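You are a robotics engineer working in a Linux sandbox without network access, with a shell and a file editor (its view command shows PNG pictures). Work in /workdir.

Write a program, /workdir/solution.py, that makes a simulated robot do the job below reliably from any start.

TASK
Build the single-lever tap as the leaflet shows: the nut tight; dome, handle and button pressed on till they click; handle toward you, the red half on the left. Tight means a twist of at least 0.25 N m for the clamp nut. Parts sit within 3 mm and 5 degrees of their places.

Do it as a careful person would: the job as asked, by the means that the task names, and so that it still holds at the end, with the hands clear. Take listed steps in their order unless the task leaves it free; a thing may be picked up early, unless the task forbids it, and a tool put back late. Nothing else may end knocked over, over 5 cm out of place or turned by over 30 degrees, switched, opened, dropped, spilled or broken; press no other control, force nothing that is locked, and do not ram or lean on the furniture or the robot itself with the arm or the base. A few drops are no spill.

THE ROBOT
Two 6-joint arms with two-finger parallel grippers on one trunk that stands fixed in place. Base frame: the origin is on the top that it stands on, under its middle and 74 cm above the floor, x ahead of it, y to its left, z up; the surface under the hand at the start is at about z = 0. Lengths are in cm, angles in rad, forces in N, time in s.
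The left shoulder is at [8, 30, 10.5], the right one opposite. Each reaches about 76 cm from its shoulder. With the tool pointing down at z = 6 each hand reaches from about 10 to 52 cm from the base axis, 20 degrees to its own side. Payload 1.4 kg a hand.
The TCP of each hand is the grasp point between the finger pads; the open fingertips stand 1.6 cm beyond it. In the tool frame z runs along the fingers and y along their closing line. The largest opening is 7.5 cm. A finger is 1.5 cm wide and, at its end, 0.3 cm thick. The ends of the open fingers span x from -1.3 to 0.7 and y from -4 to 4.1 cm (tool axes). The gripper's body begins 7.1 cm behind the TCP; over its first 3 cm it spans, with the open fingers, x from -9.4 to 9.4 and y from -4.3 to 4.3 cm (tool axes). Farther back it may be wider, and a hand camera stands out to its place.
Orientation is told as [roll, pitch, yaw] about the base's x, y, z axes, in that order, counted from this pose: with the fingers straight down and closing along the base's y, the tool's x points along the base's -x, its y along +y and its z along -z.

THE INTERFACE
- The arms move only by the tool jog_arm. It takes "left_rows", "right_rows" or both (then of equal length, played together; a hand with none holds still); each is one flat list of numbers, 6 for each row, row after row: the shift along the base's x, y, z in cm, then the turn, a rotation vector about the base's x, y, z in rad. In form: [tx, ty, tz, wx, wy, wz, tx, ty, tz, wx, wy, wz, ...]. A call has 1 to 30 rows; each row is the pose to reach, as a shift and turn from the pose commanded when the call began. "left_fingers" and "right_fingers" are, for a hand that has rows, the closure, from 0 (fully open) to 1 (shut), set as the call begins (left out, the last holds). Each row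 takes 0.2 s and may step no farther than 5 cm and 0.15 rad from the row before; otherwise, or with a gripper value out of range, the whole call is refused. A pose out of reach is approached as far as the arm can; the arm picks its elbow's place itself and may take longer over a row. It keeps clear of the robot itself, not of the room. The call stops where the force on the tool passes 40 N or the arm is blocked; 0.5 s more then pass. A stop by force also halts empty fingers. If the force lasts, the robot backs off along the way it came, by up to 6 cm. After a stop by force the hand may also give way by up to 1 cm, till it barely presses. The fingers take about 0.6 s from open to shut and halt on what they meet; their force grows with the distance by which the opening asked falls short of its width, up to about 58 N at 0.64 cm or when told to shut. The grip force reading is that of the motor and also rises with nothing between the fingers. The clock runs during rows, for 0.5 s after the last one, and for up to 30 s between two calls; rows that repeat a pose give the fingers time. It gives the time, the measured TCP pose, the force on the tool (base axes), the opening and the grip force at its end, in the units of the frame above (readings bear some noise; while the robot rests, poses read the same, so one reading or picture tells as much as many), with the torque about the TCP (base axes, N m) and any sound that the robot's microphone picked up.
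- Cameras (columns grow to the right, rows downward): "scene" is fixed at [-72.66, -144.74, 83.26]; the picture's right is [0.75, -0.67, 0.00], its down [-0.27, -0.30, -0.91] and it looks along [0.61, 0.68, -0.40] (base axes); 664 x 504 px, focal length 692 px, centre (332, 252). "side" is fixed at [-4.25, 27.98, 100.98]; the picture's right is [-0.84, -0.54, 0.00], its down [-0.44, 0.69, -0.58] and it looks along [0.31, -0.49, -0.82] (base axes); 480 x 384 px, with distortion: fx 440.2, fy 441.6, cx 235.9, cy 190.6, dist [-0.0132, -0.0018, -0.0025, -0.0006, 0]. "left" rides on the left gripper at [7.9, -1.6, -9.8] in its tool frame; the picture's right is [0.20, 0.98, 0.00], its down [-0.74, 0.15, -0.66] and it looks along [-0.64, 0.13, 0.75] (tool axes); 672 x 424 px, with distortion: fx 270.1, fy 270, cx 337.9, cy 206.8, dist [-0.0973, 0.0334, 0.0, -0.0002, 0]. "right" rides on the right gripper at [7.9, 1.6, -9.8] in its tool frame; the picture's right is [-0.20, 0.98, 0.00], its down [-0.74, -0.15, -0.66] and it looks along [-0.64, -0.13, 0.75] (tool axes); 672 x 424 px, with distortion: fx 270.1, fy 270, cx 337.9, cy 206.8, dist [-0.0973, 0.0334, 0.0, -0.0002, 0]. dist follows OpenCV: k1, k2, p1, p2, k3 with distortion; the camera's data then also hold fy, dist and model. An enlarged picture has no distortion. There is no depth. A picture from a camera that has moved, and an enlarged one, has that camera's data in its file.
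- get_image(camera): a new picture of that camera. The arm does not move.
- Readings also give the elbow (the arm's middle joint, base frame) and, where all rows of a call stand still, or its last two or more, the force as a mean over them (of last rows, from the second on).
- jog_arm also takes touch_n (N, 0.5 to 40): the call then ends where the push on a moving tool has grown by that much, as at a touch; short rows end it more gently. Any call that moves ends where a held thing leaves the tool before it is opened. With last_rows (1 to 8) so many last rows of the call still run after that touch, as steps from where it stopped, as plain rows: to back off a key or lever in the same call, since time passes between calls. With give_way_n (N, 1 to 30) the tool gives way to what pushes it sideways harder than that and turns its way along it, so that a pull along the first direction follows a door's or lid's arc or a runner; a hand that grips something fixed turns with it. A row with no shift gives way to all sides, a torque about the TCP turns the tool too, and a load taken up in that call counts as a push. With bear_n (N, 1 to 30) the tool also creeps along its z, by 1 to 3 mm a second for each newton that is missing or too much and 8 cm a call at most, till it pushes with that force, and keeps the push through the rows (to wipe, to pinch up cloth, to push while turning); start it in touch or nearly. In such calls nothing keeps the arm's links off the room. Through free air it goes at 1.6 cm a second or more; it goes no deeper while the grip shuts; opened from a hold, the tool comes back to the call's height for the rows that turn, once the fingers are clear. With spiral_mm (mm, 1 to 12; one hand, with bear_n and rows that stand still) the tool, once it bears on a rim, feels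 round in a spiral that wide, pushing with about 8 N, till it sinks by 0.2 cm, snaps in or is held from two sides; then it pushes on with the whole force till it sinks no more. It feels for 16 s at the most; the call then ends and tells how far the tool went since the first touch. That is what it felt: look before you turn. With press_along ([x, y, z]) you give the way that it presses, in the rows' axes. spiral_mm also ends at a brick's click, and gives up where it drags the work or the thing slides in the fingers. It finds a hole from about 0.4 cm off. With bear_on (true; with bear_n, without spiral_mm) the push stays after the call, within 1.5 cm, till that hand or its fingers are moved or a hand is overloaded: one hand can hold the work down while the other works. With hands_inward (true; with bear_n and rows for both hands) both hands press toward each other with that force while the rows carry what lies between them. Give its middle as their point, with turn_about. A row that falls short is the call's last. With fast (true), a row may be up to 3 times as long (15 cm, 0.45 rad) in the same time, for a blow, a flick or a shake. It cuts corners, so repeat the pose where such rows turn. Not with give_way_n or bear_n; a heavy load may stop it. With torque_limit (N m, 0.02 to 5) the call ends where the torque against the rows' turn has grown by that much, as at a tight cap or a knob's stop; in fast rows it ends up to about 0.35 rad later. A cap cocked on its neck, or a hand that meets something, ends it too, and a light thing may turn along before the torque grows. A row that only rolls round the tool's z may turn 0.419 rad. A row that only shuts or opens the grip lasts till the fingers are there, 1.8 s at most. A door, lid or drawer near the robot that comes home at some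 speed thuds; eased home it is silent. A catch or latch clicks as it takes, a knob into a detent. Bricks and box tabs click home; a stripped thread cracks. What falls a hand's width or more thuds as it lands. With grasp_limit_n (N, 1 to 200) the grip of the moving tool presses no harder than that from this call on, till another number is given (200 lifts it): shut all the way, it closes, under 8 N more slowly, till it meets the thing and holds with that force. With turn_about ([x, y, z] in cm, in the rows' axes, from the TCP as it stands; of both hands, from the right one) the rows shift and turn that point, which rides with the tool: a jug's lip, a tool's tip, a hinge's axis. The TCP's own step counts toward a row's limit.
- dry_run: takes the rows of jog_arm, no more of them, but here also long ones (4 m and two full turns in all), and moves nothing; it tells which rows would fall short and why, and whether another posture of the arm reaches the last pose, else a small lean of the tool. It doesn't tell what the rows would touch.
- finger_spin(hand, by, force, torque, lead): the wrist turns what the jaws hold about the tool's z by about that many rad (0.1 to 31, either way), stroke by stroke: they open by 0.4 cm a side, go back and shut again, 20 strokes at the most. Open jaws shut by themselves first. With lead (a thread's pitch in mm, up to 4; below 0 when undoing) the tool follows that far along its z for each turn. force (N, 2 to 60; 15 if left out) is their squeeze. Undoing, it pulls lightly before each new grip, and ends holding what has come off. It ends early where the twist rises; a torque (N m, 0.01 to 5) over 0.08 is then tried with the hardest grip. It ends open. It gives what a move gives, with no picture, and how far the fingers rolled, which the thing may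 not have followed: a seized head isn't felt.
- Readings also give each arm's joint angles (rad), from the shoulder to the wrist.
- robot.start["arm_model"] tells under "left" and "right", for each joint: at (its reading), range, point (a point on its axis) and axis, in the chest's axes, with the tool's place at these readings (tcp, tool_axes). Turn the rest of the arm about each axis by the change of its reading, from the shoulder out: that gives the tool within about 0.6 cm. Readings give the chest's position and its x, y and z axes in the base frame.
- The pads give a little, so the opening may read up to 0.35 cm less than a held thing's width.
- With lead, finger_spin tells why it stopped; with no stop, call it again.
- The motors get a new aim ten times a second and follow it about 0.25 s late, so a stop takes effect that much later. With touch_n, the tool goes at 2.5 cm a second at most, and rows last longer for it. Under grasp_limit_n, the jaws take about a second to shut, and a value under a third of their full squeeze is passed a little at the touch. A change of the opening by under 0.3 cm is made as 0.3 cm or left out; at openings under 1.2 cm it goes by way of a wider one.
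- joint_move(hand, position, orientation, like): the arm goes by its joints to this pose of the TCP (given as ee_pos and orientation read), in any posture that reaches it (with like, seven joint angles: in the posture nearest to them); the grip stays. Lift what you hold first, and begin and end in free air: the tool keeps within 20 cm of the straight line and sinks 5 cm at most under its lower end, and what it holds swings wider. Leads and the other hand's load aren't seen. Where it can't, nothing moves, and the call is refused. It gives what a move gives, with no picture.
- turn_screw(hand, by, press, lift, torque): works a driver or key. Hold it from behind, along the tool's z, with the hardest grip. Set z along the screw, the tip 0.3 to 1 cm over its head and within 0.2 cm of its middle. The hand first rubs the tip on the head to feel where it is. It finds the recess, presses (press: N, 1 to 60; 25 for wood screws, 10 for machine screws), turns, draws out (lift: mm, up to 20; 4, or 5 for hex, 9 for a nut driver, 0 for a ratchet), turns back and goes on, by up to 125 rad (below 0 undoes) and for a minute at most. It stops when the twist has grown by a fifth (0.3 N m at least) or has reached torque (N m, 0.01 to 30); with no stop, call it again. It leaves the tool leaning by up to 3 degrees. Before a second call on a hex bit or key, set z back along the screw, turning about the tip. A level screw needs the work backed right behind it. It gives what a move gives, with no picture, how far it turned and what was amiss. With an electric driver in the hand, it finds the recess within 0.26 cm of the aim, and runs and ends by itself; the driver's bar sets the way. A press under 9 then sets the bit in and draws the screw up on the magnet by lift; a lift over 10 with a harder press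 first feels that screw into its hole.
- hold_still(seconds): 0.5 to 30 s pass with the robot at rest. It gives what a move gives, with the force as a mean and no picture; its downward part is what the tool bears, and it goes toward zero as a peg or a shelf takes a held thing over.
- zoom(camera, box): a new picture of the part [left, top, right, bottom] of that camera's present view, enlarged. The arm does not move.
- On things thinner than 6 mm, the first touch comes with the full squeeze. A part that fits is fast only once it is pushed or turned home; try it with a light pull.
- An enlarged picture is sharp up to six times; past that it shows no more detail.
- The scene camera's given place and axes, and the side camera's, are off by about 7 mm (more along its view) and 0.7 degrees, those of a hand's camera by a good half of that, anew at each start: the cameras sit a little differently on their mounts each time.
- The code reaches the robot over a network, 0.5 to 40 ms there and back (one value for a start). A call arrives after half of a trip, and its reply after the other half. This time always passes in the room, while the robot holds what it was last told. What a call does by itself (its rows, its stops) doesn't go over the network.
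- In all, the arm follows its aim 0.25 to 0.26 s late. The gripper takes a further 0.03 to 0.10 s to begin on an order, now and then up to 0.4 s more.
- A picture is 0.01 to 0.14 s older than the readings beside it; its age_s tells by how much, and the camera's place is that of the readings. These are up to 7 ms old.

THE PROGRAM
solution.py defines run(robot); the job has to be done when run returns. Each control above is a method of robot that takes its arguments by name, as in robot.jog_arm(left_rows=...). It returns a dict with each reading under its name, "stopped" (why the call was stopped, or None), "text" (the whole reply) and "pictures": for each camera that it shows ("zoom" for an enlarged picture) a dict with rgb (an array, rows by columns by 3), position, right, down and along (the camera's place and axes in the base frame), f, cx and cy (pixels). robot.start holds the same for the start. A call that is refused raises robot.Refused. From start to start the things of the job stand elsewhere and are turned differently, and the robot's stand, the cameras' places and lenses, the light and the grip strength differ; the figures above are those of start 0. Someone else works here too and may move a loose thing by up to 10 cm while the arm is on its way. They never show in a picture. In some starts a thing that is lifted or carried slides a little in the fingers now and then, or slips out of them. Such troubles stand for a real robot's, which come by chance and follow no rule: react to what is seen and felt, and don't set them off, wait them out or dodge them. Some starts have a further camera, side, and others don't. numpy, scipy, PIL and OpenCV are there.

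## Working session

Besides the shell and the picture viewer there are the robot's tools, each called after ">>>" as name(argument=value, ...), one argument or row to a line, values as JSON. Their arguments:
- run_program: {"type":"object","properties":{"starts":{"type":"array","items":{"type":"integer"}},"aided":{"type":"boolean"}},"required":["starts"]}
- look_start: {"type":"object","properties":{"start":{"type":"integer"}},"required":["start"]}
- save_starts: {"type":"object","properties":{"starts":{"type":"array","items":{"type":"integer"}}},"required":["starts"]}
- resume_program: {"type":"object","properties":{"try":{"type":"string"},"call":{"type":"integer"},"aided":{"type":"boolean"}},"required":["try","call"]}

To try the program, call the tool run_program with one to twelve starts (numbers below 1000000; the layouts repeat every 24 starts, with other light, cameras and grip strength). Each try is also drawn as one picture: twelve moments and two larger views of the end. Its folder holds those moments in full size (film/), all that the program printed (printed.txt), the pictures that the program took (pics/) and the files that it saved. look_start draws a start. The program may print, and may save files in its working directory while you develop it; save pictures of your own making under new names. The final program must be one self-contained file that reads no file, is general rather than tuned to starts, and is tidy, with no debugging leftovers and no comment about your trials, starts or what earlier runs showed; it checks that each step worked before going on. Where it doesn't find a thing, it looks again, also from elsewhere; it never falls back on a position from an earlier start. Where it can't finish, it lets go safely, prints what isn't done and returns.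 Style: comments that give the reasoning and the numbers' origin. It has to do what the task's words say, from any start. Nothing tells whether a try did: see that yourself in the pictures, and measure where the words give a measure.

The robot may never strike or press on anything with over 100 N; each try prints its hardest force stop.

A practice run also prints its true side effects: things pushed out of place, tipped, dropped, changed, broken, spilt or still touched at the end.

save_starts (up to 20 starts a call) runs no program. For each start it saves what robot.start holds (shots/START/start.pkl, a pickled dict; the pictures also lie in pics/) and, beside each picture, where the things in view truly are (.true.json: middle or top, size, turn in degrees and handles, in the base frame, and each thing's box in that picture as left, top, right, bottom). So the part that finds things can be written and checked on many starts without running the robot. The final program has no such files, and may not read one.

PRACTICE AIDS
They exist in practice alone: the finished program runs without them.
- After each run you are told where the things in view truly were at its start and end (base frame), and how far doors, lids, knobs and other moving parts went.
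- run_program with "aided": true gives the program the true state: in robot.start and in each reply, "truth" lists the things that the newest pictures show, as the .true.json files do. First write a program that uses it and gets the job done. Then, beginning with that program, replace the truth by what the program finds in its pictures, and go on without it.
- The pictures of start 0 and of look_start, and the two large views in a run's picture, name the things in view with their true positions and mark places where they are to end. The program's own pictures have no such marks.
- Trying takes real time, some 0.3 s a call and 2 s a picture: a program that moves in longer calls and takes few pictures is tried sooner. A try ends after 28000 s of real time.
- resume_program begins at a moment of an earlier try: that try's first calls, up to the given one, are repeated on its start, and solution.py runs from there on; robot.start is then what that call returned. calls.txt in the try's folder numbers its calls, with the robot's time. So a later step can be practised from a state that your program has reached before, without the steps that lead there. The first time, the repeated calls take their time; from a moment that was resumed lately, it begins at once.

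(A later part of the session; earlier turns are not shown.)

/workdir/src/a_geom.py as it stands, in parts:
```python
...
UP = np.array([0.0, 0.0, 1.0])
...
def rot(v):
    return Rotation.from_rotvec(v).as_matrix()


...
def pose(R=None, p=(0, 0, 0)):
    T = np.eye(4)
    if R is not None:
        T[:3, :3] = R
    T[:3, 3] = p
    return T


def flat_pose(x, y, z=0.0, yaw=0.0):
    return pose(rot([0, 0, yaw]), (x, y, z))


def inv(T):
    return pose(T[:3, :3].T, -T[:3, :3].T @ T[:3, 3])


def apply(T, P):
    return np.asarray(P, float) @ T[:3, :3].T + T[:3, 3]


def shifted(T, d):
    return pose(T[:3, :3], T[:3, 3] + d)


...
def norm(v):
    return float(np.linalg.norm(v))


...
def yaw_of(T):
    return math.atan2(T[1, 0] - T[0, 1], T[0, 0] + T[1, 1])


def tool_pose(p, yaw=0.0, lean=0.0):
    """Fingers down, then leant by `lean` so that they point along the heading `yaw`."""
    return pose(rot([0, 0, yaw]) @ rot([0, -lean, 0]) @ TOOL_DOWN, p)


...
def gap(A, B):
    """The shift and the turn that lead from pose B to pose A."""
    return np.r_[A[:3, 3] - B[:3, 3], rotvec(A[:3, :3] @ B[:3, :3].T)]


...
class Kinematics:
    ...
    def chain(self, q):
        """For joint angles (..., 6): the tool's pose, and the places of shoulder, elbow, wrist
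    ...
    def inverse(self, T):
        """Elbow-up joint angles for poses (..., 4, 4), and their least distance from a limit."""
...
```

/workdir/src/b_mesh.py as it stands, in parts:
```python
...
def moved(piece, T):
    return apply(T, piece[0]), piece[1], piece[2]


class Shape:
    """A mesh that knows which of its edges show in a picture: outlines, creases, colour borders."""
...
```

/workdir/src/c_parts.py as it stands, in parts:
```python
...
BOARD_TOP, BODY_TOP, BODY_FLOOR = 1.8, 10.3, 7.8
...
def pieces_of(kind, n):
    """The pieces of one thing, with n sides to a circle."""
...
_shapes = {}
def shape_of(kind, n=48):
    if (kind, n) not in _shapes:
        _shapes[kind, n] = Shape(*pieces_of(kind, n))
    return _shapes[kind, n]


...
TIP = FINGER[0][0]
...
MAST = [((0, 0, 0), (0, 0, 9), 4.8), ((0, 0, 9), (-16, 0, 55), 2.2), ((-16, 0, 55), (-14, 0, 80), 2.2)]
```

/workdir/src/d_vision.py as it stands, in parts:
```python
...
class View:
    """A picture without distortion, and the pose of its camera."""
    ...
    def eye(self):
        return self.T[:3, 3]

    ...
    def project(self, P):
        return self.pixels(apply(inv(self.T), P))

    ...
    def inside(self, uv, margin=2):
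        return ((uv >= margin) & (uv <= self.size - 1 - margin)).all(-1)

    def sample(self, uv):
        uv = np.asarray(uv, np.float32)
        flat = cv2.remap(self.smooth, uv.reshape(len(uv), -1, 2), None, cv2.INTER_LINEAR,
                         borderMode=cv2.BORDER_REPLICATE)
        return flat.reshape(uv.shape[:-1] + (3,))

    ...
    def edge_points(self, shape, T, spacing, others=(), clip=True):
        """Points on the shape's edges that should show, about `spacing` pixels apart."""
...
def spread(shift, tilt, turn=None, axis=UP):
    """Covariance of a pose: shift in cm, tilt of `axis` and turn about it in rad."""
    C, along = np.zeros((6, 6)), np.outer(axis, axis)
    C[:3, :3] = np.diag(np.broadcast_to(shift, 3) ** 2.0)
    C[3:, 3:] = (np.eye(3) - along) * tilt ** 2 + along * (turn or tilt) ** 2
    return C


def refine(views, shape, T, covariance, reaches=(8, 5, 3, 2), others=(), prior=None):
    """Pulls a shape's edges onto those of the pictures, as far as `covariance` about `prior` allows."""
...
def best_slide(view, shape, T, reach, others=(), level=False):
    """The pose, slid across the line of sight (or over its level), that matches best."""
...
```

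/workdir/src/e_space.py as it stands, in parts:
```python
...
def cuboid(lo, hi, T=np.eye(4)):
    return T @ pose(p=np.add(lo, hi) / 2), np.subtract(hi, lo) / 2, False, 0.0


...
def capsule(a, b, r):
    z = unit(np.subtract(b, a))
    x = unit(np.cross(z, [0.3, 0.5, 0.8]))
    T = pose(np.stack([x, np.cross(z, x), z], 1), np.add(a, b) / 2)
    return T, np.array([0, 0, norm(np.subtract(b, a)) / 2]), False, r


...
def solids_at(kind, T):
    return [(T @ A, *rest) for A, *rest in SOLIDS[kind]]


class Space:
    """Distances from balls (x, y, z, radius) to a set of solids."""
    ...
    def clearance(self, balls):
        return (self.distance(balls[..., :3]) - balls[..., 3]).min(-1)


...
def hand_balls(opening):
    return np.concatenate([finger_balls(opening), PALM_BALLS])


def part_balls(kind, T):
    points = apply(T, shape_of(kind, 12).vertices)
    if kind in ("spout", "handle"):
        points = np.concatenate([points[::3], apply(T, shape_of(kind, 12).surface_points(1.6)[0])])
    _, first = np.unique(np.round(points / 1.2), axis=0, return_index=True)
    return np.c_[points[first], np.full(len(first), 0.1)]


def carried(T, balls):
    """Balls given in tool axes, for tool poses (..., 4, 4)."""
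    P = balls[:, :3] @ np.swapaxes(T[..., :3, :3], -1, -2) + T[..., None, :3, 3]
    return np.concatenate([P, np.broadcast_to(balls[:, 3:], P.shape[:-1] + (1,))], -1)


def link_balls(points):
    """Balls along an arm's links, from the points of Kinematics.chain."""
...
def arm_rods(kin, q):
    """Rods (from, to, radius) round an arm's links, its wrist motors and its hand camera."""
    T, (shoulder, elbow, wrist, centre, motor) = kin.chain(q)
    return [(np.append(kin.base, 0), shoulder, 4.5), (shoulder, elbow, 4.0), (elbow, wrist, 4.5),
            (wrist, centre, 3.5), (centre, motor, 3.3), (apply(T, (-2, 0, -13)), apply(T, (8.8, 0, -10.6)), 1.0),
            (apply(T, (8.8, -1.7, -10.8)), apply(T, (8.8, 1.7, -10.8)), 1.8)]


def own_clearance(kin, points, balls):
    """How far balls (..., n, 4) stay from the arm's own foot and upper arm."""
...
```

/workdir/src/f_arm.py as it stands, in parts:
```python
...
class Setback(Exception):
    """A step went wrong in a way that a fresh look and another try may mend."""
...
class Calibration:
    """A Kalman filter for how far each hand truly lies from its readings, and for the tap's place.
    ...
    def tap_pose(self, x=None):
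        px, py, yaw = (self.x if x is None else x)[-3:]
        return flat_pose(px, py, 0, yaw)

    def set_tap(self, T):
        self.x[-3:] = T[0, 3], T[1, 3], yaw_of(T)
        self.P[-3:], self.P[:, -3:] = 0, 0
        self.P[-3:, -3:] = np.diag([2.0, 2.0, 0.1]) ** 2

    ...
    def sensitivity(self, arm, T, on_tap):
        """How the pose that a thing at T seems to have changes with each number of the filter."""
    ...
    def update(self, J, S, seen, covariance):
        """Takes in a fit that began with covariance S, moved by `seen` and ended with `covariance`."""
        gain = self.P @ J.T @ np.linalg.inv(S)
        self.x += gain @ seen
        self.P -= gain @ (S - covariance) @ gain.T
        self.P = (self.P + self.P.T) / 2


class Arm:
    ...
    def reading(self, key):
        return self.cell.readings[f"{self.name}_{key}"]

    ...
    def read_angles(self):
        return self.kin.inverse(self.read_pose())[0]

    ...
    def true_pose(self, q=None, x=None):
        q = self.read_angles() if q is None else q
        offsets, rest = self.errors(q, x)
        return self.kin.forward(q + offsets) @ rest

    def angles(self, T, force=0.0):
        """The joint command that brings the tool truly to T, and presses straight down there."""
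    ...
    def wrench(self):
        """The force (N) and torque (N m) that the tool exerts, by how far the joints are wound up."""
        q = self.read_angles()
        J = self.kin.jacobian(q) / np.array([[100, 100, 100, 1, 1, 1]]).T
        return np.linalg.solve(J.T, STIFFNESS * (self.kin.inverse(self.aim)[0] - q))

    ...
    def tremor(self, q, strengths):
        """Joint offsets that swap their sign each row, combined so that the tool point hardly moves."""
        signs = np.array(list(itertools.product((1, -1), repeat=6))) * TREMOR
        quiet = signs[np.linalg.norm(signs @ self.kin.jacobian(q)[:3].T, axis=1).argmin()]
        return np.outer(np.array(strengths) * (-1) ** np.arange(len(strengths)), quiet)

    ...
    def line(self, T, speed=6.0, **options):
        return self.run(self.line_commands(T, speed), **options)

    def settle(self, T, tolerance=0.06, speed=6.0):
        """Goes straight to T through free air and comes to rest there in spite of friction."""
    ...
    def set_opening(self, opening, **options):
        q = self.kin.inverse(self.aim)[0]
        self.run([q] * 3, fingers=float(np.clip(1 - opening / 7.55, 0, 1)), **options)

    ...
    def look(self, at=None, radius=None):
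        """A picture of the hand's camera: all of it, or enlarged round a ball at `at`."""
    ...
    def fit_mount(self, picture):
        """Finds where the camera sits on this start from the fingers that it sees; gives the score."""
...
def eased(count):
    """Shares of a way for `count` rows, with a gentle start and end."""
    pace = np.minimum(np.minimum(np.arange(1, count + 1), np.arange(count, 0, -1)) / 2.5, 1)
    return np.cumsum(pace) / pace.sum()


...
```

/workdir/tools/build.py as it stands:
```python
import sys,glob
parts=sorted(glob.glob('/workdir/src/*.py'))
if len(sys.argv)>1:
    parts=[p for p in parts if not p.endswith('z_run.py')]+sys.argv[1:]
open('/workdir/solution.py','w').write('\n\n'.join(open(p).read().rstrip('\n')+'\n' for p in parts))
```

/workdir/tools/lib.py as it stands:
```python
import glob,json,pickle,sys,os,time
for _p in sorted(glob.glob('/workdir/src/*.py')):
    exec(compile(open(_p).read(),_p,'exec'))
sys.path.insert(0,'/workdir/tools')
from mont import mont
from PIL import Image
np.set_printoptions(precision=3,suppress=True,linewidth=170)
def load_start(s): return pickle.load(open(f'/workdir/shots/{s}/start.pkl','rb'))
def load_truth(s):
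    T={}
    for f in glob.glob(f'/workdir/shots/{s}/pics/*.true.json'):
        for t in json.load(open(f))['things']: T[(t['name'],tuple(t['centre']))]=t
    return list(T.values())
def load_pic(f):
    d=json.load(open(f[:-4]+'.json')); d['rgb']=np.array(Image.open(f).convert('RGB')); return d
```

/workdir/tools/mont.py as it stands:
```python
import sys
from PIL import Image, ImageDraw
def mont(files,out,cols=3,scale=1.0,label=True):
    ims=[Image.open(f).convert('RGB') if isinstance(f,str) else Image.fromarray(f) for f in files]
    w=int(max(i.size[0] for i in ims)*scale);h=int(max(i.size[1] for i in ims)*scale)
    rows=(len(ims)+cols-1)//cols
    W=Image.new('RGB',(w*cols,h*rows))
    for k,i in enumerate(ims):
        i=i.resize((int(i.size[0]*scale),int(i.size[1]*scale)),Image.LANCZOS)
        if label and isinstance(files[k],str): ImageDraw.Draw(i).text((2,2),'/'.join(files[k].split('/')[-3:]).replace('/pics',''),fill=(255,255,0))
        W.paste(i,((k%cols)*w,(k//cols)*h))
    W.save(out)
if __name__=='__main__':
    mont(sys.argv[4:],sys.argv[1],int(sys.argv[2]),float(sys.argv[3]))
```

```bash
cd /workdir; cat >> src/d_vision.py <<'E'


def search(view, shape, poses, covariance, others=(), keep=2):
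    """The best fit near any of the guessed poses; each is tried as it is and slid to its best match."""
    distance = norm(apply(poses[0], shape.middle) - view.eye)
    doubt = math.sqrt(covariance[:3, :3].diagonal().max()) * view.f / distance
    slid = [(best_slide(view, shape, T, int(np.clip(2.5 * doubt, 6, 110)), others), T) for T in poses]
    slid.sort(key=lambda pair: -pair[0].score)
    starts = [(fit.T, prior) for fit, prior in slid[:keep]] + [(slid[0][1],) * 2] * (doubt < 40)
    fits = []
    for T, prior in starts:
        fit = refine([view], shape, T, covariance, (10, 7, 5, 3, 2), others, prior)
        d = gap(fit.T, prior)
        # Of two fits that are nearly as good, the one nearer to the guess wins.
        fit.prior, fit.surprise = prior, float(d @ np.linalg.solve(covariance, d))
        fits.append(fit)
    return max(fits, key=lambda fit: fit.score - 0.003 * fit.surprise)
E
cat > src/g_cell.py <<'E'
# ------------------------------------------------------------- the workplace
class Thing:
    """Something on the table. `doubt` (cm) tells how well its place is known."""

    def __init__(self, kind, T, doubt=1.5):
        self.kind, self.T, self.doubt = kind, T, doubt
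        self.fitted = False


class Cell:
    """The robot and what it knows of its surroundings."""

    def __init__(self, robot):
        self.robot, self.readings = robot, robot.start
        self.calibration = Calibration()
        self.arms = [Arm(self, name) for name in ("left", "right")]
        self.things, self.walls, self.sounds = [], [], []
        self.stack = []  # (thing, pose in the tap's axes) of the parts that are on

    def call(self, name, **arguments):
        try:
            reply = getattr(self.robot, name)(**arguments)
        except self.robot.Refused as refusal:
            raise Setback(f"{name} was refused: {refusal}") from None
        if "left_ee_pos" in reply:
            self.readings = reply
        self.sounds += [line for line in reply["text"].splitlines() if "sound" in line or "heard" in line]
        return reply

    @property
    def tap(self):
        return self.calibration.tap_pose()

    def other(self, arm):
        return self.arms[arm is self.arms[0]]

    def loose(self, but=None):
        held = [arm.held for arm in self.arms]
        return [t for t in self.things if t is not but and t not in held and not t.fitted]

    def standing(self, but=None):
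        """(kind, pose) of all that stands on the table."""
        return ([("tap", self.tap)] + [(t.kind, self.tap @ T) for t, T in self.stack if t is not but]
                + [(t.kind, t.T) for t in self.loose(but)])

    def space(self, arm=None, but=None):
        """What an arm must keep clear of; without an arm, the other arm is left out."""
        rods = MAST + (arm_rods(self.other(arm).kin, self.other(arm).read_angles()) if arm else [])
        solids = [s for kind, T in self.standing(but) for s in solids_at(kind, T)] + self.walls
        solids += [capsule(a, b, r + 1.5) for a, b, r in rods]
        if arm:
            solids.append(cuboid((-10.5, -7.5, -10), (2.5, 7.5, 2.6), self.other(arm).true_pose()))
        return Space(solids)

    def tap_shape(self, but=None):
        return Shape(*pieces_of("tap", 48), *(moved(piece, T) for t, T in self.stack if t is not but
                                             for piece in pieces_of(t.kind, 48)))

    # ---- measuring with a hand's camera
    def measure(self, arm, view, shape, poses, freedom, on_tap=False, others=(), least=0.5):
        """Fits a standing thing in a hand picture; the fit corrects the calibration as well.

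        Gives the fit with its pose in the corrected frame, or None if the picture doesn't bear it out.
        """
        J = self.calibration.sensitivity(arm, poses[0], on_tap)
        S = J @ self.calibration.P @ J.T + freedom
        fit = search(view, shape, poses, S, others)
        if fit.score < least or fit.count < 40 or fit.surprise > 40:
            return None
        in_camera = inv(view.T) @ fit.T
        self.calibration.update(J, S, gap(fit.T, fit.prior), fit.covariance)
        before, view.T = view.T, arm.true_pose() @ arm.mount
        view.blockers = [(blocker, view.T @ inv(before) @ T) for blocker, T in view.blockers]
        fit.T = view.T @ in_camera
        return fit

    def measure_tap(self, arm, view):
        others = [(shape_of(arm.held.kind), arm.true_pose() @ arm.in_hand)] if arm.held else []
        return self.measure(arm, view, self.tap_shape(), [self.tap], spread(0.005, 0.0005), True, others)

    def measure_held(self, arm, view, doubt=1.0):
        """Fits the held part. Between the pads it can shift, and turn about their closing line."""
        tool, kind = arm.true_pose(), arm.held.kind
        T = tool @ arm.in_hand
        in_tool = np.diag((doubt * np.array([0.3, 0.06, 0.3, 0.02, 0.07, 0.03])) ** 2)
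        to_world = np.kron(np.eye(2), tool[:3, :3])
        to_world[:3, 3:] = np.cross(tool[:3, :3].T, T[:3, 3] - apply(tool, (0, 0, 1))).T
        covariance = to_world @ in_tool @ to_world.T + spread(0.02, 0.003, 0.03, T[:3, 2])
        fit = search(view, shape_of(kind), [T], covariance)
        if fit.score < 0.5 or fit.count < 40:
            return None
        arm.in_hand = inv(tool) @ fit.T
        return fit


# ------------------------------------------------------------ ways for an arm
def room(arm, q, balls, space):
    """The least gap between the arm at joint angles (..., 6) and anything else."""
    T, points = arm.kin.chain(q)
    hand = carried(T, balls)
    every = np.concatenate([hand, link_balls(points)], -2)
    # The table's height is known better than the place of any thing, hence the 0.25 cm.
    table = (every[..., 2] - every[..., 3]).min(-1) + 0.25
    return np.minimum(np.minimum(space.clearance(every), table), own_clearance(arm.kin, points, hand))


def arm_balls(arm):
    balls = hand_balls(arm.opening)
    return balls if arm.held is None else np.concatenate([balls, part_balls(arm.held.kind, arm.in_hand)])


def tucked(arm, heading):
    """Joint angles with the hand drawn in high over the arm's foot."""
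    q = arm.kin.inverse(tool_pose((arm.kin.base[0] + 22, arm.kin.base[1], 23), 0, 0.35))[0]
    return np.r_[heading, q[1:]]


def path_through(arm, corners, pace):
    """Joint angles along a broken line, `pace` cm apart as measured at the tool and the wrist."""
    fine = np.concatenate([np.linspace(a, b, 12, endpoint=False) for a, b in zip(corners, corners[1:])]
                          + [[corners[-1]]])
    T, points = arm.kin.chain(fine)
    steps = np.maximum.reduce([np.linalg.norm(np.diff(T[:, :3, 3], axis=0), axis=1),
                               np.linalg.norm(np.diff(points[:, 3], axis=0), axis=1),
                               25 * np.abs(np.diff(fine, axis=0)).max(1)])
    way = np.r_[0, np.cumsum(steps + 1e-9)]
    at = way[-1] * eased(math.ceil(way[-1] / pace) + 3)
    return np.stack([np.interp(at, way, fine[:, j]) for j in range(6)], 1), way[-1]


def find_way(arm, goal):
    """Corners of a way in joint space to the angles `goal`: straight, or over raised and drawn-in postures."""
    start, space, balls = arm.read_angles(), arm.cell.space(arm), arm_balls(arm)
    ends = room(arm, np.array([start, goal]), balls, space)

    def via(q, rise, draw):
        q = q - rise * np.eye(6)[1]
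        return np.clip(q + draw * (np.r_[tucked(arm, q[0])[:5], q[5]] - q), *arm.kin.limits.T)

    def cost(corners):
        path, length = path_through(arm, corners, 2.0)
        gaps = room(arm, path, balls, space)
        if gaps.min() < min(0.6, ends.min() - 0.05):
            return math.inf
        # The soft arm trails and cuts corners by up to 2 cm, so narrower places count against a way.
        return length + 6 * (np.maximum(3.0 - gaps, 0) ** 2).sum()

    ways = [[start, goal]] + [[start, via(start, rise, draw), via(goal, rise, draw), goal]
                              for rise in (0.1, 0.22, 0.4, 0.65) for draw in (0, 0.5, 1)]
    ways += [[start, via(start, rise, 0), via(start, rise, 1), via(goal, rise, 1), via(goal, rise, 0), goal]
             for rise in (0.15, 0.4)]
    costs = [cost(way) for way in ways]
    chance = np.random.default_rng(0)
    while min(costs) == math.inf and len(ways) < 400:
        middle = [via(q + chance.normal(0, 0.25, 6), *chance.uniform(0, (0.7, 1))) for q in (start, goal)]
        ways.append([start, *middle, goal])
        costs.append(cost(ways[-1]))
    if min(costs) == math.inf:
        raise Setback("no free way for the arm")
    return ways[int(np.argmin(costs))]


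def travel(arm, goal, **options):
    """Moves through free air to a true tool pose, or to joint angles."""
    goal = arm.angles(goal) if np.ndim(goal) == 2 else goal
    corners = [arm.kin.inverse(arm.aim)[0], *find_way(arm, goal)[1:]]
    # 3.2 cm a row is 16 cm a second.
    stopped = arm.run(path_through(arm, corners, 3.2)[0], **options)
    if stopped:
        raise Setback(stopped)


def park(arm):
    """Draws an arm in and turns it away from the middle, as far as there is room."""
    candidates = np.array([tucked(arm, arm.side * a) for a in (1.1, 0.8, 0.5, 0.2, 1.4, 0, -0.3)])
    gaps = np.minimum(room(arm, candidates, hand_balls(FULL_OPENING), arm.cell.space(arm)), 5)
    goal = candidates[gaps.argmax()]
    if np.abs(goal - arm.read_angles()).max() > 0.1:
        travel(arm, goal)
E
cat > src/h_plan.py <<'E'
# ------------------------------------------------------------ choosing grasps
class Part:
    """How a kind of part is held and where it goes.

    width: across the grip. lows: heights over its underside for the fingertips' lowest corner.
    top: upper end of the gripped wall. entry: height of its underside over the table where the
    close fit begins. keyed: whether its turn matters.
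    """

    def __init__(self, width, lows, top, entry, keyed):
        self.width, self.lows, self.top, self.entry, self.keyed = width, lows, top, entry, keyed


PARTS = {
    "base ring": Part(5.8, (0.15,), 1.04, BODY_TOP, False),
    "glide ring": Part(5.42, (-0.3, 0.02), 0.35, BODY_TOP, False),
    "spout": Part(5.4, (2.0,), 4.68, BODY_TOP, True),
    "cartridge": Part(3.5, (2.65,), 3.5, BODY_TOP, True),
    "nut": Part(4.74, (0.7,), 2.6, BODY_TOP, False),
    "dome": Part(5.48, (1.0,), 2.9, 11.7, False),
    "handle": Part(4.48, (0.25,), 1.6, 13.9, True),
    "button": Part(2.0, (0.15,), 0.9, 14.95, True),
}
# The leaflet's order, with the height of each part's underside when it is home.
STEPS = [("base ring", 1.8), ("glide ring", 2.84), ("spout", 3.19), ("glide ring", 7.87), ("cartridge", 7.8),
         ("nut", 9.1), ("dome", 8.25), ("handle", 12.5), ("button", 14.35)]
# With this lean the wrist's centre is right over the fingertips: a push then hardly bends the wrist.
BEST_LEAN = 0.24
LEANS = (-0.3, -0.15, 0.0, 0.12, BEST_LEAN, 0.36, 0.48, 0.6, 0.72, 0.82)
HOVER = 5.0


def wide_opening(kind):
    return min(PARTS[kind].width + 1.8, FULL_OPENING)


def pad_grasp(point, R, depth):
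    """The tool pose that puts the pads, `depth` behind the fingertips, on a point."""
    return pose(R, np.array(point) - R @ [0.05, 0, TIP - depth])


_grasps = {}


def grasps_of(kind):
    """Tool poses in the part's axes, a number for each that only their turn about z shares, and a cost."""
    if kind not in _grasps:
        part, rows = PARTS[kind], []
        for style, (low, lean) in enumerate(itertools.product(part.lows, LEANS)):
            depth = min(0.7, (part.top - low) / 2)
            # A fingertip is 1.06 cm wide, so its lower corner hangs by half of that times the lean.
            height = low + depth * math.cos(lean) + 0.53 * abs(math.sin(lean))
            if height < part.top + 0.25:
                cost = 2.5 * (lean - BEST_LEAN) ** 2 + 1.5 * (low != part.lows[0])
                rows += [(pad_grasp((0, 0, height), tool_pose(UP, a, lean)[:3, :3], depth), style, cost)
                         for a in np.arange(24) * math.pi / 12]
        G, style, cost = (np.array(column) for column in zip(*rows))
        if len(SOLIDS[kind]) > 1:
            free = Space(SOLIDS[kind][1:]).clearance(carried(G, hand_balls(part.width))) > 0.3
            G, style, cost = G[free], style[free], cost[free]
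        _grasps[kind] = G, style, cost
    return _grasps[kind]


def raised(T, heights):
    """Poses (..., 4, 4) at each of the heights over them, as a new first axis."""
    out = np.repeat(T[None], len(heights), 0)
    out[..., 2, 3] += np.reshape(heights, (-1,) + (1,) * (T.ndim - 2))
    return out


def reach_cost(arm, T, heights):
    q, margin = arm.kin.inverse(raised(T, heights))
    # Offsets and the wind-up for a push need about 0.06 rad of each joint's range.
    return np.where(margin > 0.06, 0.1 / np.maximum(margin, 0.06) + 0.12 * q[..., 5] ** 2, np.inf).max(0)


def pose_cost(arm, T, heights, balls, space):
    """How hard it is for the tool to stand at the poses (n, 4, 4) and over them; inf if it can't."""
    cost = reach_cost(arm, T, heights)
    ok = np.isfinite(cost)
    if ok.any():
        gaps = room(arm, arm.kin.inverse(raised(T[ok], heights))[0], balls, space).min(0)
        cost[ok] += np.where(gaps > 0.18, 0.25 / np.maximum(gaps, 0.18), np.inf)
    return cost


def stack_top(cell):
    return max([BODY_TOP] + [T[2, 3] + shape_of(t.kind).vertices[:, 2].max() for t, T in cell.stack
                             if t.kind != "spout"])


class Plan:
    """One transfer: the arm, its tool pose in the part's axes, and where the part goes.

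    A final plan ends on the tap, and its target is in the tap's axes.
    """

    def __init__(self, cost, arm, grasp, target, final):
        self.cost, self.arm, self.grasp, self.target, self.final = cost, arm, grasp, target, final


def fitting_costs(cell, arm, thing, seat):
    """For each grasp the cost of fitting the part with it, and the part's pose on the tap then."""
    G, style, _ = grasps_of(thing.kind)
    part, home = PARTS[thing.kind], pose(p=(0, 0, seat))
    # The palm meets the body's top before a ring is at the very bottom; it slides the rest.
    heights = (max(3.4 - seat, 0), stack_top(cell) + 1.2 - seat)
    cost = pose_cost(arm, cell.tap @ home @ G, heights, hand_balls(part.width + 0.8), cell.space(but=thing))
    best = np.arange(len(G))
    if not part.keyed:
        best = np.array([np.where(style == s, cost, np.inf).argmin() for s in style])
    return np.where(style[best] == style, cost[best], np.inf), home @ G[best] @ np.linalg.inv(G)


def choose_plan(cell, thing, seat):
    G, _, bias = grasps_of(thing.kind)
    balls, space = hand_balls(wide_opening(thing.kind)), cell.space()
    plans = []
    for arm in cell.arms:
        pick = bias + pose_cost(arm, thing.T @ G, (0, 1.5, HOVER), balls, space)
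        fit, targets = fitting_costs(cell, arm, thing, seat)
        k = (pick + fit).argmin()
        plans.append(Plan(pick[k] + fit[k], arm, G[k], targets[k], True))
    best = min(plans, key=lambda plan: plan.cost)
    if best.cost == math.inf:
        raise Setback(f"no way to take the {thing.kind}")
    return best
E
cat > exp/dev.py <<'E'
import pickle, os, time, sys, json, glob
np.set_printoptions(precision=2,suppress=True,linewidth=200)
START=int(os.getcwd().split('start')[-1].split('_')[0]) if 'start' in os.getcwd() else 0
_out=open('out.txt','w'); _S={'n':0,'k':0,'cell':None}
def say(*a):
    c=_S['cell']; print('[%d %.0fs]'%(_S['n'],c.readings['clock'] if c else 0),*a,file=_out,flush=True)
def g6(d): return np.r_[d[:3],np.degrees(d[3:])].round(2)
_call=Cell.call
def call(self,name,**k):
    _S['cell']=self; r=_call(self,name,**k); _S['n']+=1
    if 'truth' in r: _S['truth']=r['truth']
    extra=[l for l in r['text'].splitlines() if not l.startswith(('left_','right_','chest','clock','left joints','right joints'))]
    if extra and name not in('zoom','get_image'): say('  TEXT',name,' | '.join(extra)[:300])
    return r
Cell.call=call
def overlay(view,bodies,tag):
    im=view.rgb.copy()
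    for sh,T in bodies:
        e=view.edge_points(sh,T,4)
        for (u,v) in e['uv']:
            im[int(v+.5),int(u+.5)]=(255,0,255)
    _S['k']+=1; cv2.imwrite('o%03d_%03d_%s.jpg'%(_S['k'],_S['n'],tag),im[...,::-1],[cv2.IMWRITE_JPEG_QUALITY,92])
_search=search
def search(view,shape,poses,covariance,others=(),keep=2):
    f=_search(view,shape,poses,covariance,others,keep)
    name=next((k[0] for k,s in _shapes.items() if s is shape),'tap').replace(' ','')
    say('   fit',name,'score %.2f n %d surprise %.0f'%(f.score,f.count,f.surprise),g6(gap(f.T,f.prior)),'o%d'%(_S['k']+1))
    overlay(view,[(shape,f.T)],name)
    v=dict(view.__dict__); v['smooth']=v['_responses']=None; v['blockers']=[(b.vertices,T) for b,T in view.blockers]
    pickle.dump(dict(view=v,poses=poses,cov=covariance,T=f.T,name=name,stack=[(t.kind,T) for t,T in _S['cell'].stack] if _S['cell'] else [],others=[(next((k[0] for k,s in _shapes.items() if s is o),'tap'),T) for o,T in others],opening=[a.opening for a in _S['cell'].arms]),open('o%03d.pkl'%_S['k'],'wb'))
    return f
KINDS={'base ring':'base ring','glide ring':'glide ring','tap spout':'spout','tap cartridge':'cartridge','clamp nut':'nut','dome cover':'dome','tap handle':'handle','red and blue button':'button','single-lever tap leaflet':'leaflet','peg board':'peg board','ribbed board':'ribbed board'}
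def true_pose_of(t):
    k=KINDS[t['name']]; c=np.array(t['centre']); yaw=math.radians(t['yaw'])
    if k=='leaflet': return flat_pose(c[0],c[1],0,yaw)@flat_pose(0,-9.65,0,-math.pi/2)
    if k=='peg board': return flat_pose(c[0],c[1],0,yaw)@flat_pose(7,0,0,math.pi)
    if k=='ribbed board': return flat_pose(c[0],c[1],0,yaw)
    R=rot([0,0,yaw-math.pi/2])
    if k=='spout':
        R=R@rot([0,math.radians(t['tilt']),0]); return pose(R,c-R@[7.6,0,4.5])
    if k=='handle': c=c-R@[3.1,0,0]
    return pose(R,(c[0],c[1],t['foot_top_z'][0]))
def saved_truth(s):
    T={}
    for f in glob.glob(f'/workdir/shots/{s%24}/pics/*.true.json'):
        for t in json.load(open(f))['things']: T[(t['name'],tuple(t['centre']))]=t
    return list(T.values())
def show_truth(name=''):
    for t in _S.get('truth',[]):
        if name in t['name']: say('   TRUE',t['name'],t['centre'],'yaw',t['yaw'],'tilt',t['tilt'],t['foot_top_z'])
E
cat > exp/p1.py <<'E'
TAPS={0:(36.8,-25.6,180),9:(36.7,19.9,136)}
def begin(robot):
    cell=Cell(robot); _S['cell']=cell
    for a in cell.arms: a.fit_mount(robot.start['pictures'][a.name])
    cell.things=[Thing(KINDS[t['name']],true_pose_of(t),.5) for t in saved_truth(START)]
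    x,y,a=TAPS[START%24]; cell.calibration.set_tap(flat_pose(x,y,0,math.radians(a)))
    return cell
def study(cell,arm):
    h=math.atan2(*(cell.tap[:2,3]-arm.kin.base)[::-1])
    for dy,lean in ((0,.25),(-1.0,.15),(1.0,.15)):
        T=tool_pose(cell.tap[:3,3]+[-2.5*math.cos(h+dy),-2.5*math.sin(h+dy),14.5],h+dy,lean)
        if arm.kin.inverse(T)[1]<.03: say('skip'); continue
        travel(arm,T); cell.measure_tap(arm,arm.look()); say('tap',cell.calibration.x[-3:])
def pick(cell,thing,seat):
    for k in range(4):
        plan=choose_plan(cell,thing,seat); arm=plan.arm; park(cell.other(arm))
        say('plan',thing.kind,arm.name,round(plan.cost,2),'lean',round(math.asin(-plan.grasp[2,0]),2),arm.kin.inverse(thing.T@plan.grasp))
        travel(arm,shifted(thing.T@plan.grasp,HOVER*UP),fingers=1-wide_opening(thing.kind)/7.55)
        sh=shape_of(thing.kind); view=arm.look(apply(thing.T,sh.middle),sh.radius+1.5)
        fit=cell.measure(arm,view,sh,[thing.T],spread((thing.doubt,thing.doubt,.03 if thing.kind!='spout' else .3),.003 if thing.kind!='spout' else .05,.1))
        if not fit: raise Setback('not seen')
        d=gap(fit.T,thing.T); thing.T=fit.T
        if norm(d[:3])<1.2: break
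    T=thing.T@plan.grasp
    arm.settle(shifted(T,2.0*UP),.15); arm.settle(T,.08,4)
    say('at grasp',g6(gap(arm.true_pose(),T)))
    arm.set_opening(0); say('opening',arm.opening,arm.reading('grasp_force'),g6(gap(arm.true_pose(),T)))
    arm.held,arm.in_hand=thing,inv(arm.true_pose())@thing.T
    arm.line(shifted(T,HOVER*UP),5)
    cell.measure_held(arm,arm.look(apply(arm.true_pose()@arm.in_hand,sh.middle),min(sh.radius,5)+1)); show_truth(thing.kind)
    say('opening',arm.opening)
    return plan
def align(cell,arm,plan,z,tol=.04):
    for k in range(4):
        goal=lambda:cell.tap@shifted(plan.target,(z-plan.target[2,3])*UP)
        view=arm.look(cell.tap[:3,3]+(z-.5)*UP,4.5)
        cell.measure_held(arm,view,.5); cell.measure_tap(arm,view)
        d=gap(arm.true_pose()@arm.in_hand,goal()); say('align',z,g6(d))
        if norm(d[:2])<tol*1.5 and abs(d[2])<.15 and norm(d[3:5])<.01 and abs(d[5])<.015: return
        arm.settle(goal()@inv(arm.in_hand),tol)
def state(cell,arm,plan,tag):
    P=inv(cell.tap)@arm.true_pose()@arm.in_hand
    say(tag,'z %.2f'%P[2,3],g6(gap(P,shifted(plan.target,(P[2,3]-plan.target[2,3])*UP))),'W',arm.wrench(),'F',arm.reading('ft_force'),'op',arm.opening)
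    return P[2,3]
def at(cell,arm,plan,z): return cell.tap@shifted(plan.target,(z-plan.target[2,3])*UP)@inv(arm.in_hand)
def lower(cell,arm,plan,z0,z1,n,force=0,tr=.8):
    qs=np.array([arm.angles(at(cell,arm,plan,z),force*min(1,(i+1)/n*1.5)) for i,z in enumerate(np.linspace(z0,z1,n))])
    qs=np.r_[qs,qs[-1:],qs[-1:]]
    return arm.run(qs+arm.tremor(qs[0],np.r_[np.full(n-2,tr),tr*.7,tr*.4,tr*.2,0]))
def put(cell,thing,seat,plan):
    arm=plan.arm; part=PARTS[thing.kind]; top=stack_top(cell)
    travel(arm,at(cell,arm,plan,top+1.5))
    align(cell,arm,plan,top+.5,.08 if top>part.entry+.1 else .04)
    if top>part.entry+.1:
        arm.settle(at(cell,arm,plan,part.entry+.4),speed=3); align(cell,arm,plan,part.entry+.4)
    z=state(cell,arm,plan,'before')
    low=max(seat,2.9)
    lower(cell,arm,plan,z,max(part.entry-.6,low),10); z=state(cell,arm,plan,'engaged?')
    cell.measure_held(arm,v:=arm.look(cell.tap[:3,3]+z*UP,4.5),.5); cell.measure_tap(arm,v); z=state(cell,arm,plan,'seen')
    while z>low+.15:
        to=max(z-1.0,low); lower(cell,arm,plan,z,to,5); z1=state(cell,arm,plan,'down')
        if z1>z-.1: z=z1; break
        z=z1
    return z
def release(cell,arm,thing,plan,z):
    arm.run([arm.angles(at(cell,arm,plan,z))]*2)
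    cell.measure_held(arm,v:=arm.look(cell.tap[:3,3]+(z+1)*UP,4.5),.5); cell.measure_tap(arm,v); z=state(cell,arm,plan,'end'); show_truth(thing.kind)
    T=arm.true_pose()
    arm.set_opening(min(PARTS[thing.kind].width+1.4,7.5)); arm.held=None; thing.fitted=True
    cell.stack.append((thing,plan.target))
    arm.line(shifted(T,max(stack_top(cell)+3-T[2,3],3)*UP),5)
    cell.measure_tap(arm,arm.look()); show_truth(thing.kind)
def run(robot):
    cell=begin(robot)
    arm=min(cell.arms,key=lambda a:norm(a.kin.base-cell.tap[:2,3]))
    for a in cell.arms: a.settle(shifted(a.true_pose(),1.5*UP),.1)
    study(cell,arm)
    for kind,seat in STEPS[:5]:
        thing=[t for t in cell.loose() if t.kind==kind][0]
        plan=pick(cell,thing,seat); arm=plan.arm
        z=put(cell,thing,seat,plan)
        if z>max(seat,2.9)+.15 or kind in('spout','cartridge'):
            for F in (4,8,12):
                lower(cell,arm,plan,z,z,6,F); z=state(cell,arm,plan,'push %d'%F)
        release(cell,arm,thing,plan,z)
    pickle.dump((cell.calibration.x,cell.calibration.P,[a.mount for a in cell.arms]),open('cal.pkl','wb'))
E
python tools/build.py exp/dev.py exp/p1.py; cat > /tmp/g.py <<'E'
exec(open('tools/lib.py').read()); os.chdir('/tmp'); exec(open('/workdir/exp/dev.py').read()); exec(open('/workdir/exp/p1.py').read())
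class R: pass
START=9; r=R(); r.start=load_start(9); cell=begin(r)
for kind,seat in STEPS:
    t0=time.time(); thing=[t for t in cell.loose() if t.kind==kind][0]
    try:
        p=choose_plan(cell,thing,seat); w=find_way(p.arm,p.arm.angles(shifted(thing.T@p.grasp,5*UP)))
        print(kind,p.arm.name,round(p.cost,2),round(math.asin(-p.grasp[2,0]),2),p.arm.kin.inverse(thing.T@p.grasp),p.arm.kin.inverse(cell.tap@p.target@p.grasp)[0],len(w),round(time.time()-t0,2))
    except Setback as e: print(e)
    thing.fitted=True; cell.stack.append((thing,pose(p=(0,0,seat))))
a=cell.arms[0]; print(tucked(a,0),a.tremor(a.read_angles(),[1]))
E
python /tmp/g.py
```

```text
base ring left 1.19 0.36 (array([0.41, 0.54, 1.56, 0.72, 1.74, 0.46]), np.float64(0.8131141341740102)) [0.32 0.08 2.1  0.6  1.6  0.07] 2 0.09
glide ring left 1.4 0.36 (array([-0.59,  0.44,  1.67,  0.68,  1.57, -0.01]), np.float64(0.8607453242137524)) [0.32 0.07 2.09 0.63 1.6  0.07] 2 0.11
spout left 1.5 0.48 (array([ 0.01,  0.69,  1.19,  1.11,  1.1 , -1.22]), np.float64(0.42360413031890043)) [ 0.37 -0.04  2.12  0.62  1.74  0.34] 2 0.06
glide ring left 1.41 0.36 (array([-0.42,  0.22,  1.96,  0.6 ,  1.53, -0.1 ]), np.float64(0.9359827719639415)) [0.32 0.02 1.93 0.83 1.6  0.07] 2 0.1
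cartridge left 3.42 -0.15 (array([ 0.52, -0.42,  2.52,  1.06,  1.72, -1.48]), np.float64(0.47858442217017827)) [0.1  0.13 1.74 1.26 1.42 1.69] 4 0.07
nut left 1.08 0.36 (array([ 1.12,  0.31,  1.87,  0.6 ,  1.55, -0.05]), np.float64(0.9372924855154459)) [0.32 0.02 1.84 0.92 1.6  0.07] 4 0.1
dome left 1.06 0.48 (array([ 0.79,  0.36,  1.82,  0.48,  1.52, -0.1 ]), np.float64(1.0526422303114742)) [ 0.33 -0.09  2.    0.75  1.61  0.07] 4 0.1
handle left 2.65 0.12 (array([ 0.9 ,  0.08,  2.15,  0.93,  1.46, -1.84]), np.float64(0.21999440344402732)) [0.3  0.25 1.45 1.33 1.61 0.31] 4 0.07
button left 2.48 0.48 (array([0.64, 0.39, 1.8 , 0.56, 1.86, 0.6 ]), np.float64(0.9777603540115267)) [ 0.25 -0.06  1.76  1.02  1.34 -0.47] 4 0.08
[ 0.   -0.26  1.62  1.44  1.57 -0.  ] [[ 0.01  0.01 -0.01  0.02  0.01 -0.02]]
```

>>> run_program(
  starts=[9],
  aided=true,
)

```text
start 9: the program crashed; ended at 19 s after 9 calls; force stops 0; side effects: none; picture: runs/009_start9/film.png
truly, at the start (base frame, cm): base ring middle [46.7, 13.2, 0.6], turned -161.0 degrees; glide ring middle [41.0, 53.4, 1.8], turned -12.0 degrees; tap spout middle [55.7, 31.9, 5.8], turned 152.0 degrees; glide ring middle [39.0, 44.6, 1.8], turned -12.0 degrees; tap cartridge middle [22.3, 28.7, 3.0], turned 20.0 degrees; clamp nut middle [22.6, -4.4, 1.3], turned -67.0 degrees; dome cover middle [35.4, -0.6, 1.8], turned 173.0 degrees; tap handle middle [27.7, 8.6, 1.7], turned 68.0 degrees; red and blue button middle [41.0, 7.1, 0.5], turned -89.0 degrees; ribbed board middle [40.0, 49.0, 0.8], turned -102.0 degrees; single-lever tap leaflet middle [60.5, 1.7, 13.3], turned -135.0 degrees; peg board middle [55.2, 30.9, 2.9], turned -118.0 degrees
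truly, at the end (base frame, cm): base ring middle [46.7, 13.2, 0.6], turned -161.0 degrees; glide ring middle [41.0, 53.4, 1.8], turned -12.0 degrees; tap spout middle [55.7, 31.9, 5.8], turned 152.0 degrees; glide ring middle [39.0, 44.6, 1.8], turned -12.0 degrees; tap cartridge middle [22.3, 28.7, 3.0], turned 20.0 degrees; clamp nut middle [22.6, -4.4, 1.3], turned -67.0 degrees; dome cover middle [35.4, -0.6, 1.8], turned 173.0 degrees; tap handle middle [27.7, 8.6, 1.7], turned 68.0 degrees; red and blue button middle [41.0, 7.1, 0.5], turned -89.0 degrees; peg board middle [55.2, 30.9, 2.9], turned -118.0 degrees; single-lever tap leaflet middle [60.5, 1.7, 13.3], turned -135.0 degrees; ribbed board middle [40.0, 49.0, 0.8], turned -102.0 degrees
Traceback (most recent call last):
  File "solution.py", line 1412, in run
    plan=pick(cell,thing,seat); arm=plan.arm
  File "solution.py", line 1348, in pick
    plan=choose_plan(cell,thing,seat); arm=plan.arm; park(cell.other(arm))
                                                     ~~~~^^^^^^^^^^^^^^^^^
  File "solution.py", line 1148, in park
    travel(arm, goal)
    ~~~~~~^^^^^^^^^^^
  File "solution.py", line 1139, in travel
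    raise Setback(stopped)
<run_path>.Setback: stopped in row 4 (right hand): the arm was blocked; the commanded pose is now the measured one
```

```bash
cd /workdir; cat runs/009_start9/out.txt; cat runs/009_start9/calls.txt
```

```text
[4 9s]    fit tap score 0.93 n 508 surprise 2 [-0.11 -0.56 -0.19 -0.14 -0.83  3.93] o1
[4 9s] tap [35.99 19.45  2.44]
[6 12s]    fit tap score 0.94 n 537 surprise 8 [-0.2   0.47 -0.04  0.89  0.4  -0.07] o2
[6 12s] tap [35.94 19.49  2.42]
[8 17s]    fit tap score 0.90 n 554 surprise 5 [ 0.28  0.21 -0.    0.52 -0.72  0.16] o3
[8 17s] tap [35.94 19.41  2.41]
[9 18s]   TEXT jog_arm the right forearm leant on something, up to 10 N | stops so far: 1 | stopped in row 4 (right hand): the arm was blocked; the commanded pose is now the measured one
1 2.9 s jog_arm
2 5.7 s jog_arm
3 9.4 s jog_arm
4 9.5 s get_image
5 12.4 s jog_arm
6 12.5 s get_image
7 17.0 s jog_arm
8 17.0 s get_image
9 18.5 s jog_arm
```

View /workdir/runs/009_start9/film.png

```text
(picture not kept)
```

```bash
cd /workdir; cat > /tmp/g.py <<'E'
exec(open('tools/lib.py').read()); os.chdir('/tmp'); exec(open('/workdir/exp/dev.py').read())
ims=[]; k=1.25
gx,gy=np.meshgrid(np.arange(100,-60,-1/k),np.arange(100,-100,-1/k),indexing='ij'); G=np.stack([gx,gy,0*gx],-1)
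def px(p): return (int((100-p[1])*k),int((100-p[0])*k))
for s in range(24):
    st=load_start(s); im=np.zeros(G.shape,np.uint8)
    for n,col in (('scene',0),('side',1),('left',2),('right',2)):
        if n not in st['pictures']: continue
        v=View(st['pictures'][n]); uv=v.project(G); ok=v.inside(uv)&(apply(inv(v.T),G)[...,2]>1)
        c=np.log(v.sample(uv)+4); teal=ok&(c[...,0]-c[...,1]<-.22)&(c[...,2]-c[...,1]<.3)
        im[...,col]|=np.uint8(200)*teal
    for t in saved_truth(s):
        T=true_pose_of(t); P=apply(T,shape_of(KINDS[t['name']],12).vertices)
        cv2.polylines(im,[cv2.convexHull(np.array([px(p) for p in P]))],True,(255,255,255))
    for p in ((6,30),(6,-30),(0,0),st['left_ee_pos'],st['right_ee_pos']): cv2.circle(im,px(p),3,(0,0,0),-1)
    cv2.putText(im,str(s),(3,14),0,.5,(255,255,255)); ims.append(im)
mont(ims,'/tmp/a.png',6,1.0)
E
python /tmp/g.py
```

```text
(no output)
```

View /tmp/a.png

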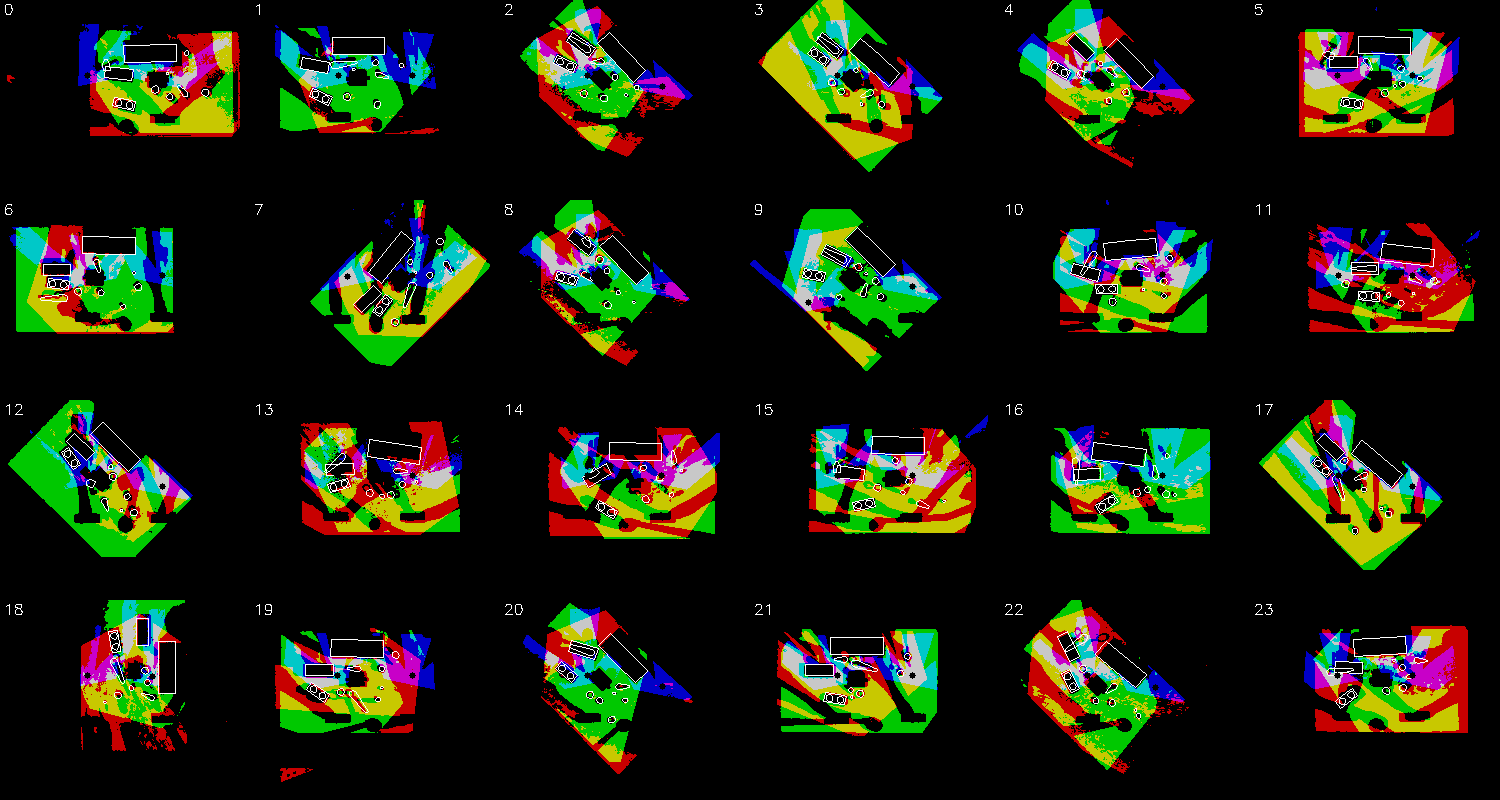

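```bash
cd /workdir
python - <<'E'
s=open('exp/p1.py').read()
s=s.replace("    return cell\n","""    L=[t.T for t in cell.things if t.kind=='leaflet'][0]; c=apply(L,(-19.3,0,0)); a=round(yaw_of(L)/(math.pi/4))*math.pi/4
    cell.walls=[cuboid((-50,-200,-10),(0,200,200),flat_pose(c[0],c[1],0,a))]
    return cell
""",1)
open('exp/p1.py','w').write(s)
E
python tools/build.py exp/dev.py exp/p1.py; cat >> /tmp/g2.py <<'E'
exec(open('tools/lib.py').read()); os.chdir('/tmp'); exec(open('/workdir/exp/dev.py').read()); exec(open('/workdir/exp/p1.py').read())
class R: pass
START=9; r=R(); r.start=load_start(9); cell=begin(r); a=cell.arms[1]
print(room(a,a.read_angles(),hand_balls(7.5),cell.space(a)),[room(a,tucked(a,-h),hand_balls(7.5),cell.space(a)) for h in (1.1,.8,.5,.2,0,-.3)])
E
python /tmp/g2.py
```

```text
-2.021506118774414 [np.float64(-2.4773468017578124), np.float64(-3.0644596099853514), np.float64(-2.589674377441406), np.float64(-0.4091819763183593), np.float64(2.2416093771798273), np.float64(7.280147327547854)]
```

```bash
cd /workdir; sed -i 's/tool_pose((arm.kin.base\[0\] + 22, arm.kin.base\[1\], 23), 0, 0.35)/tool_pose((arm.kin.base[0] + 17, arm.kin.base[1], 22), 0, 0.3)/; s/hand_balls(FULL_OPENING), arm.cell.space(arm)), 5)/hand_balls(FULL_OPENING), arm.cell.space(arm)), 4)/' src/g_cell.py; echo 'print(tucked(a,0),a.kin.chain(tucked(a,0))[1])' >> /tmp/g2.py; python /tmp/g2.py; python tools/build.py exp/dev.py exp/p1.py
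```

```text
-2.021506118774414 [np.float64(1.7666965484619142), np.float64(0.9986755371093752), np.float64(1.6932903289794923), np.float64(3.3110233306884767), np.float64(5.127786955730271), np.float64(5.127786955730271)]
[ 0.   -0.4   1.74  1.5   1.57  0.  ] [[  8.   -30.    10.49]
 [ -2.36 -30.    34.77]
 [ 20.11 -30.    46.26]
 [ 22.29 -30.    39.19]
 [ 28.98 -30.    41.26]]
```

>>> run_program(
  starts=[9],
  aided=true,
)

```text
start 9: the program ran to its end; ended at 326 s after 176 calls; force stops 0; side effects: none; picture: runs/010_start9/film.png
truly, at the start (base frame, cm): base ring middle [46.7, 13.2, 0.6], turned -161.0 degrees; glide ring middle [41.0, 53.4, 1.8], turned -12.0 degrees; tap spout middle [55.7, 31.9, 5.8], turned 152.0 degrees; glide ring middle [39.0, 44.6, 1.8], turned -12.0 degrees; tap cartridge middle [22.3, 28.7, 3.0], turned 20.0 degrees; clamp nut middle [22.6, -4.4, 1.3], turned -67.0 degrees; dome cover middle [35.4, -0.6, 1.8], turned 173.0 degrees; tap handle middle [27.7, 8.6, 1.7], turned 68.0 degrees; red and blue button middle [41.0, 7.1, 0.5], turned -89.0 degrees; ribbed board middle [40.0, 49.0, 0.8], turned -102.0 degrees; single-lever tap leaflet middle [60.5, 1.7, 13.3], turned -135.0 degrees; peg board middle [55.2, 30.9, 2.9], turned -118.0 degrees
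truly, at the end (base frame, cm): base ring middle [36.5, 19.4, 2.3], turned 165.0 degrees; glide ring middle [36.5, 19.5, 3.1], turned -59.0 degrees; tap spout middle [31.3, 25.1, 7.7], turned -138.0 degrees; glide ring middle [41.5, 27.0, 1.2], turned 175.0 degrees; tap cartridge middle [36.3, 19.6, 11.0], turned -134.0 degrees; clamp nut middle [22.6, -4.4, 1.3], turned -67.0 degrees; dome cover middle [35.4, -0.6, 1.8], turned 173.0 degrees; tap handle middle [27.7, 8.6, 1.7], turned 68.0 degrees; red and blue button middle [41.0, 7.1, 0.5], turned -89.0 degrees; peg board middle [55.0, 30.9, 2.9], turned -119.0 degrees; single-lever tap leaflet middle [60.5, 1.7, 13.3], turned -135.0 degrees; ribbed board middle [40.1, 48.5, 0.8], turned -102.0 degrees
```

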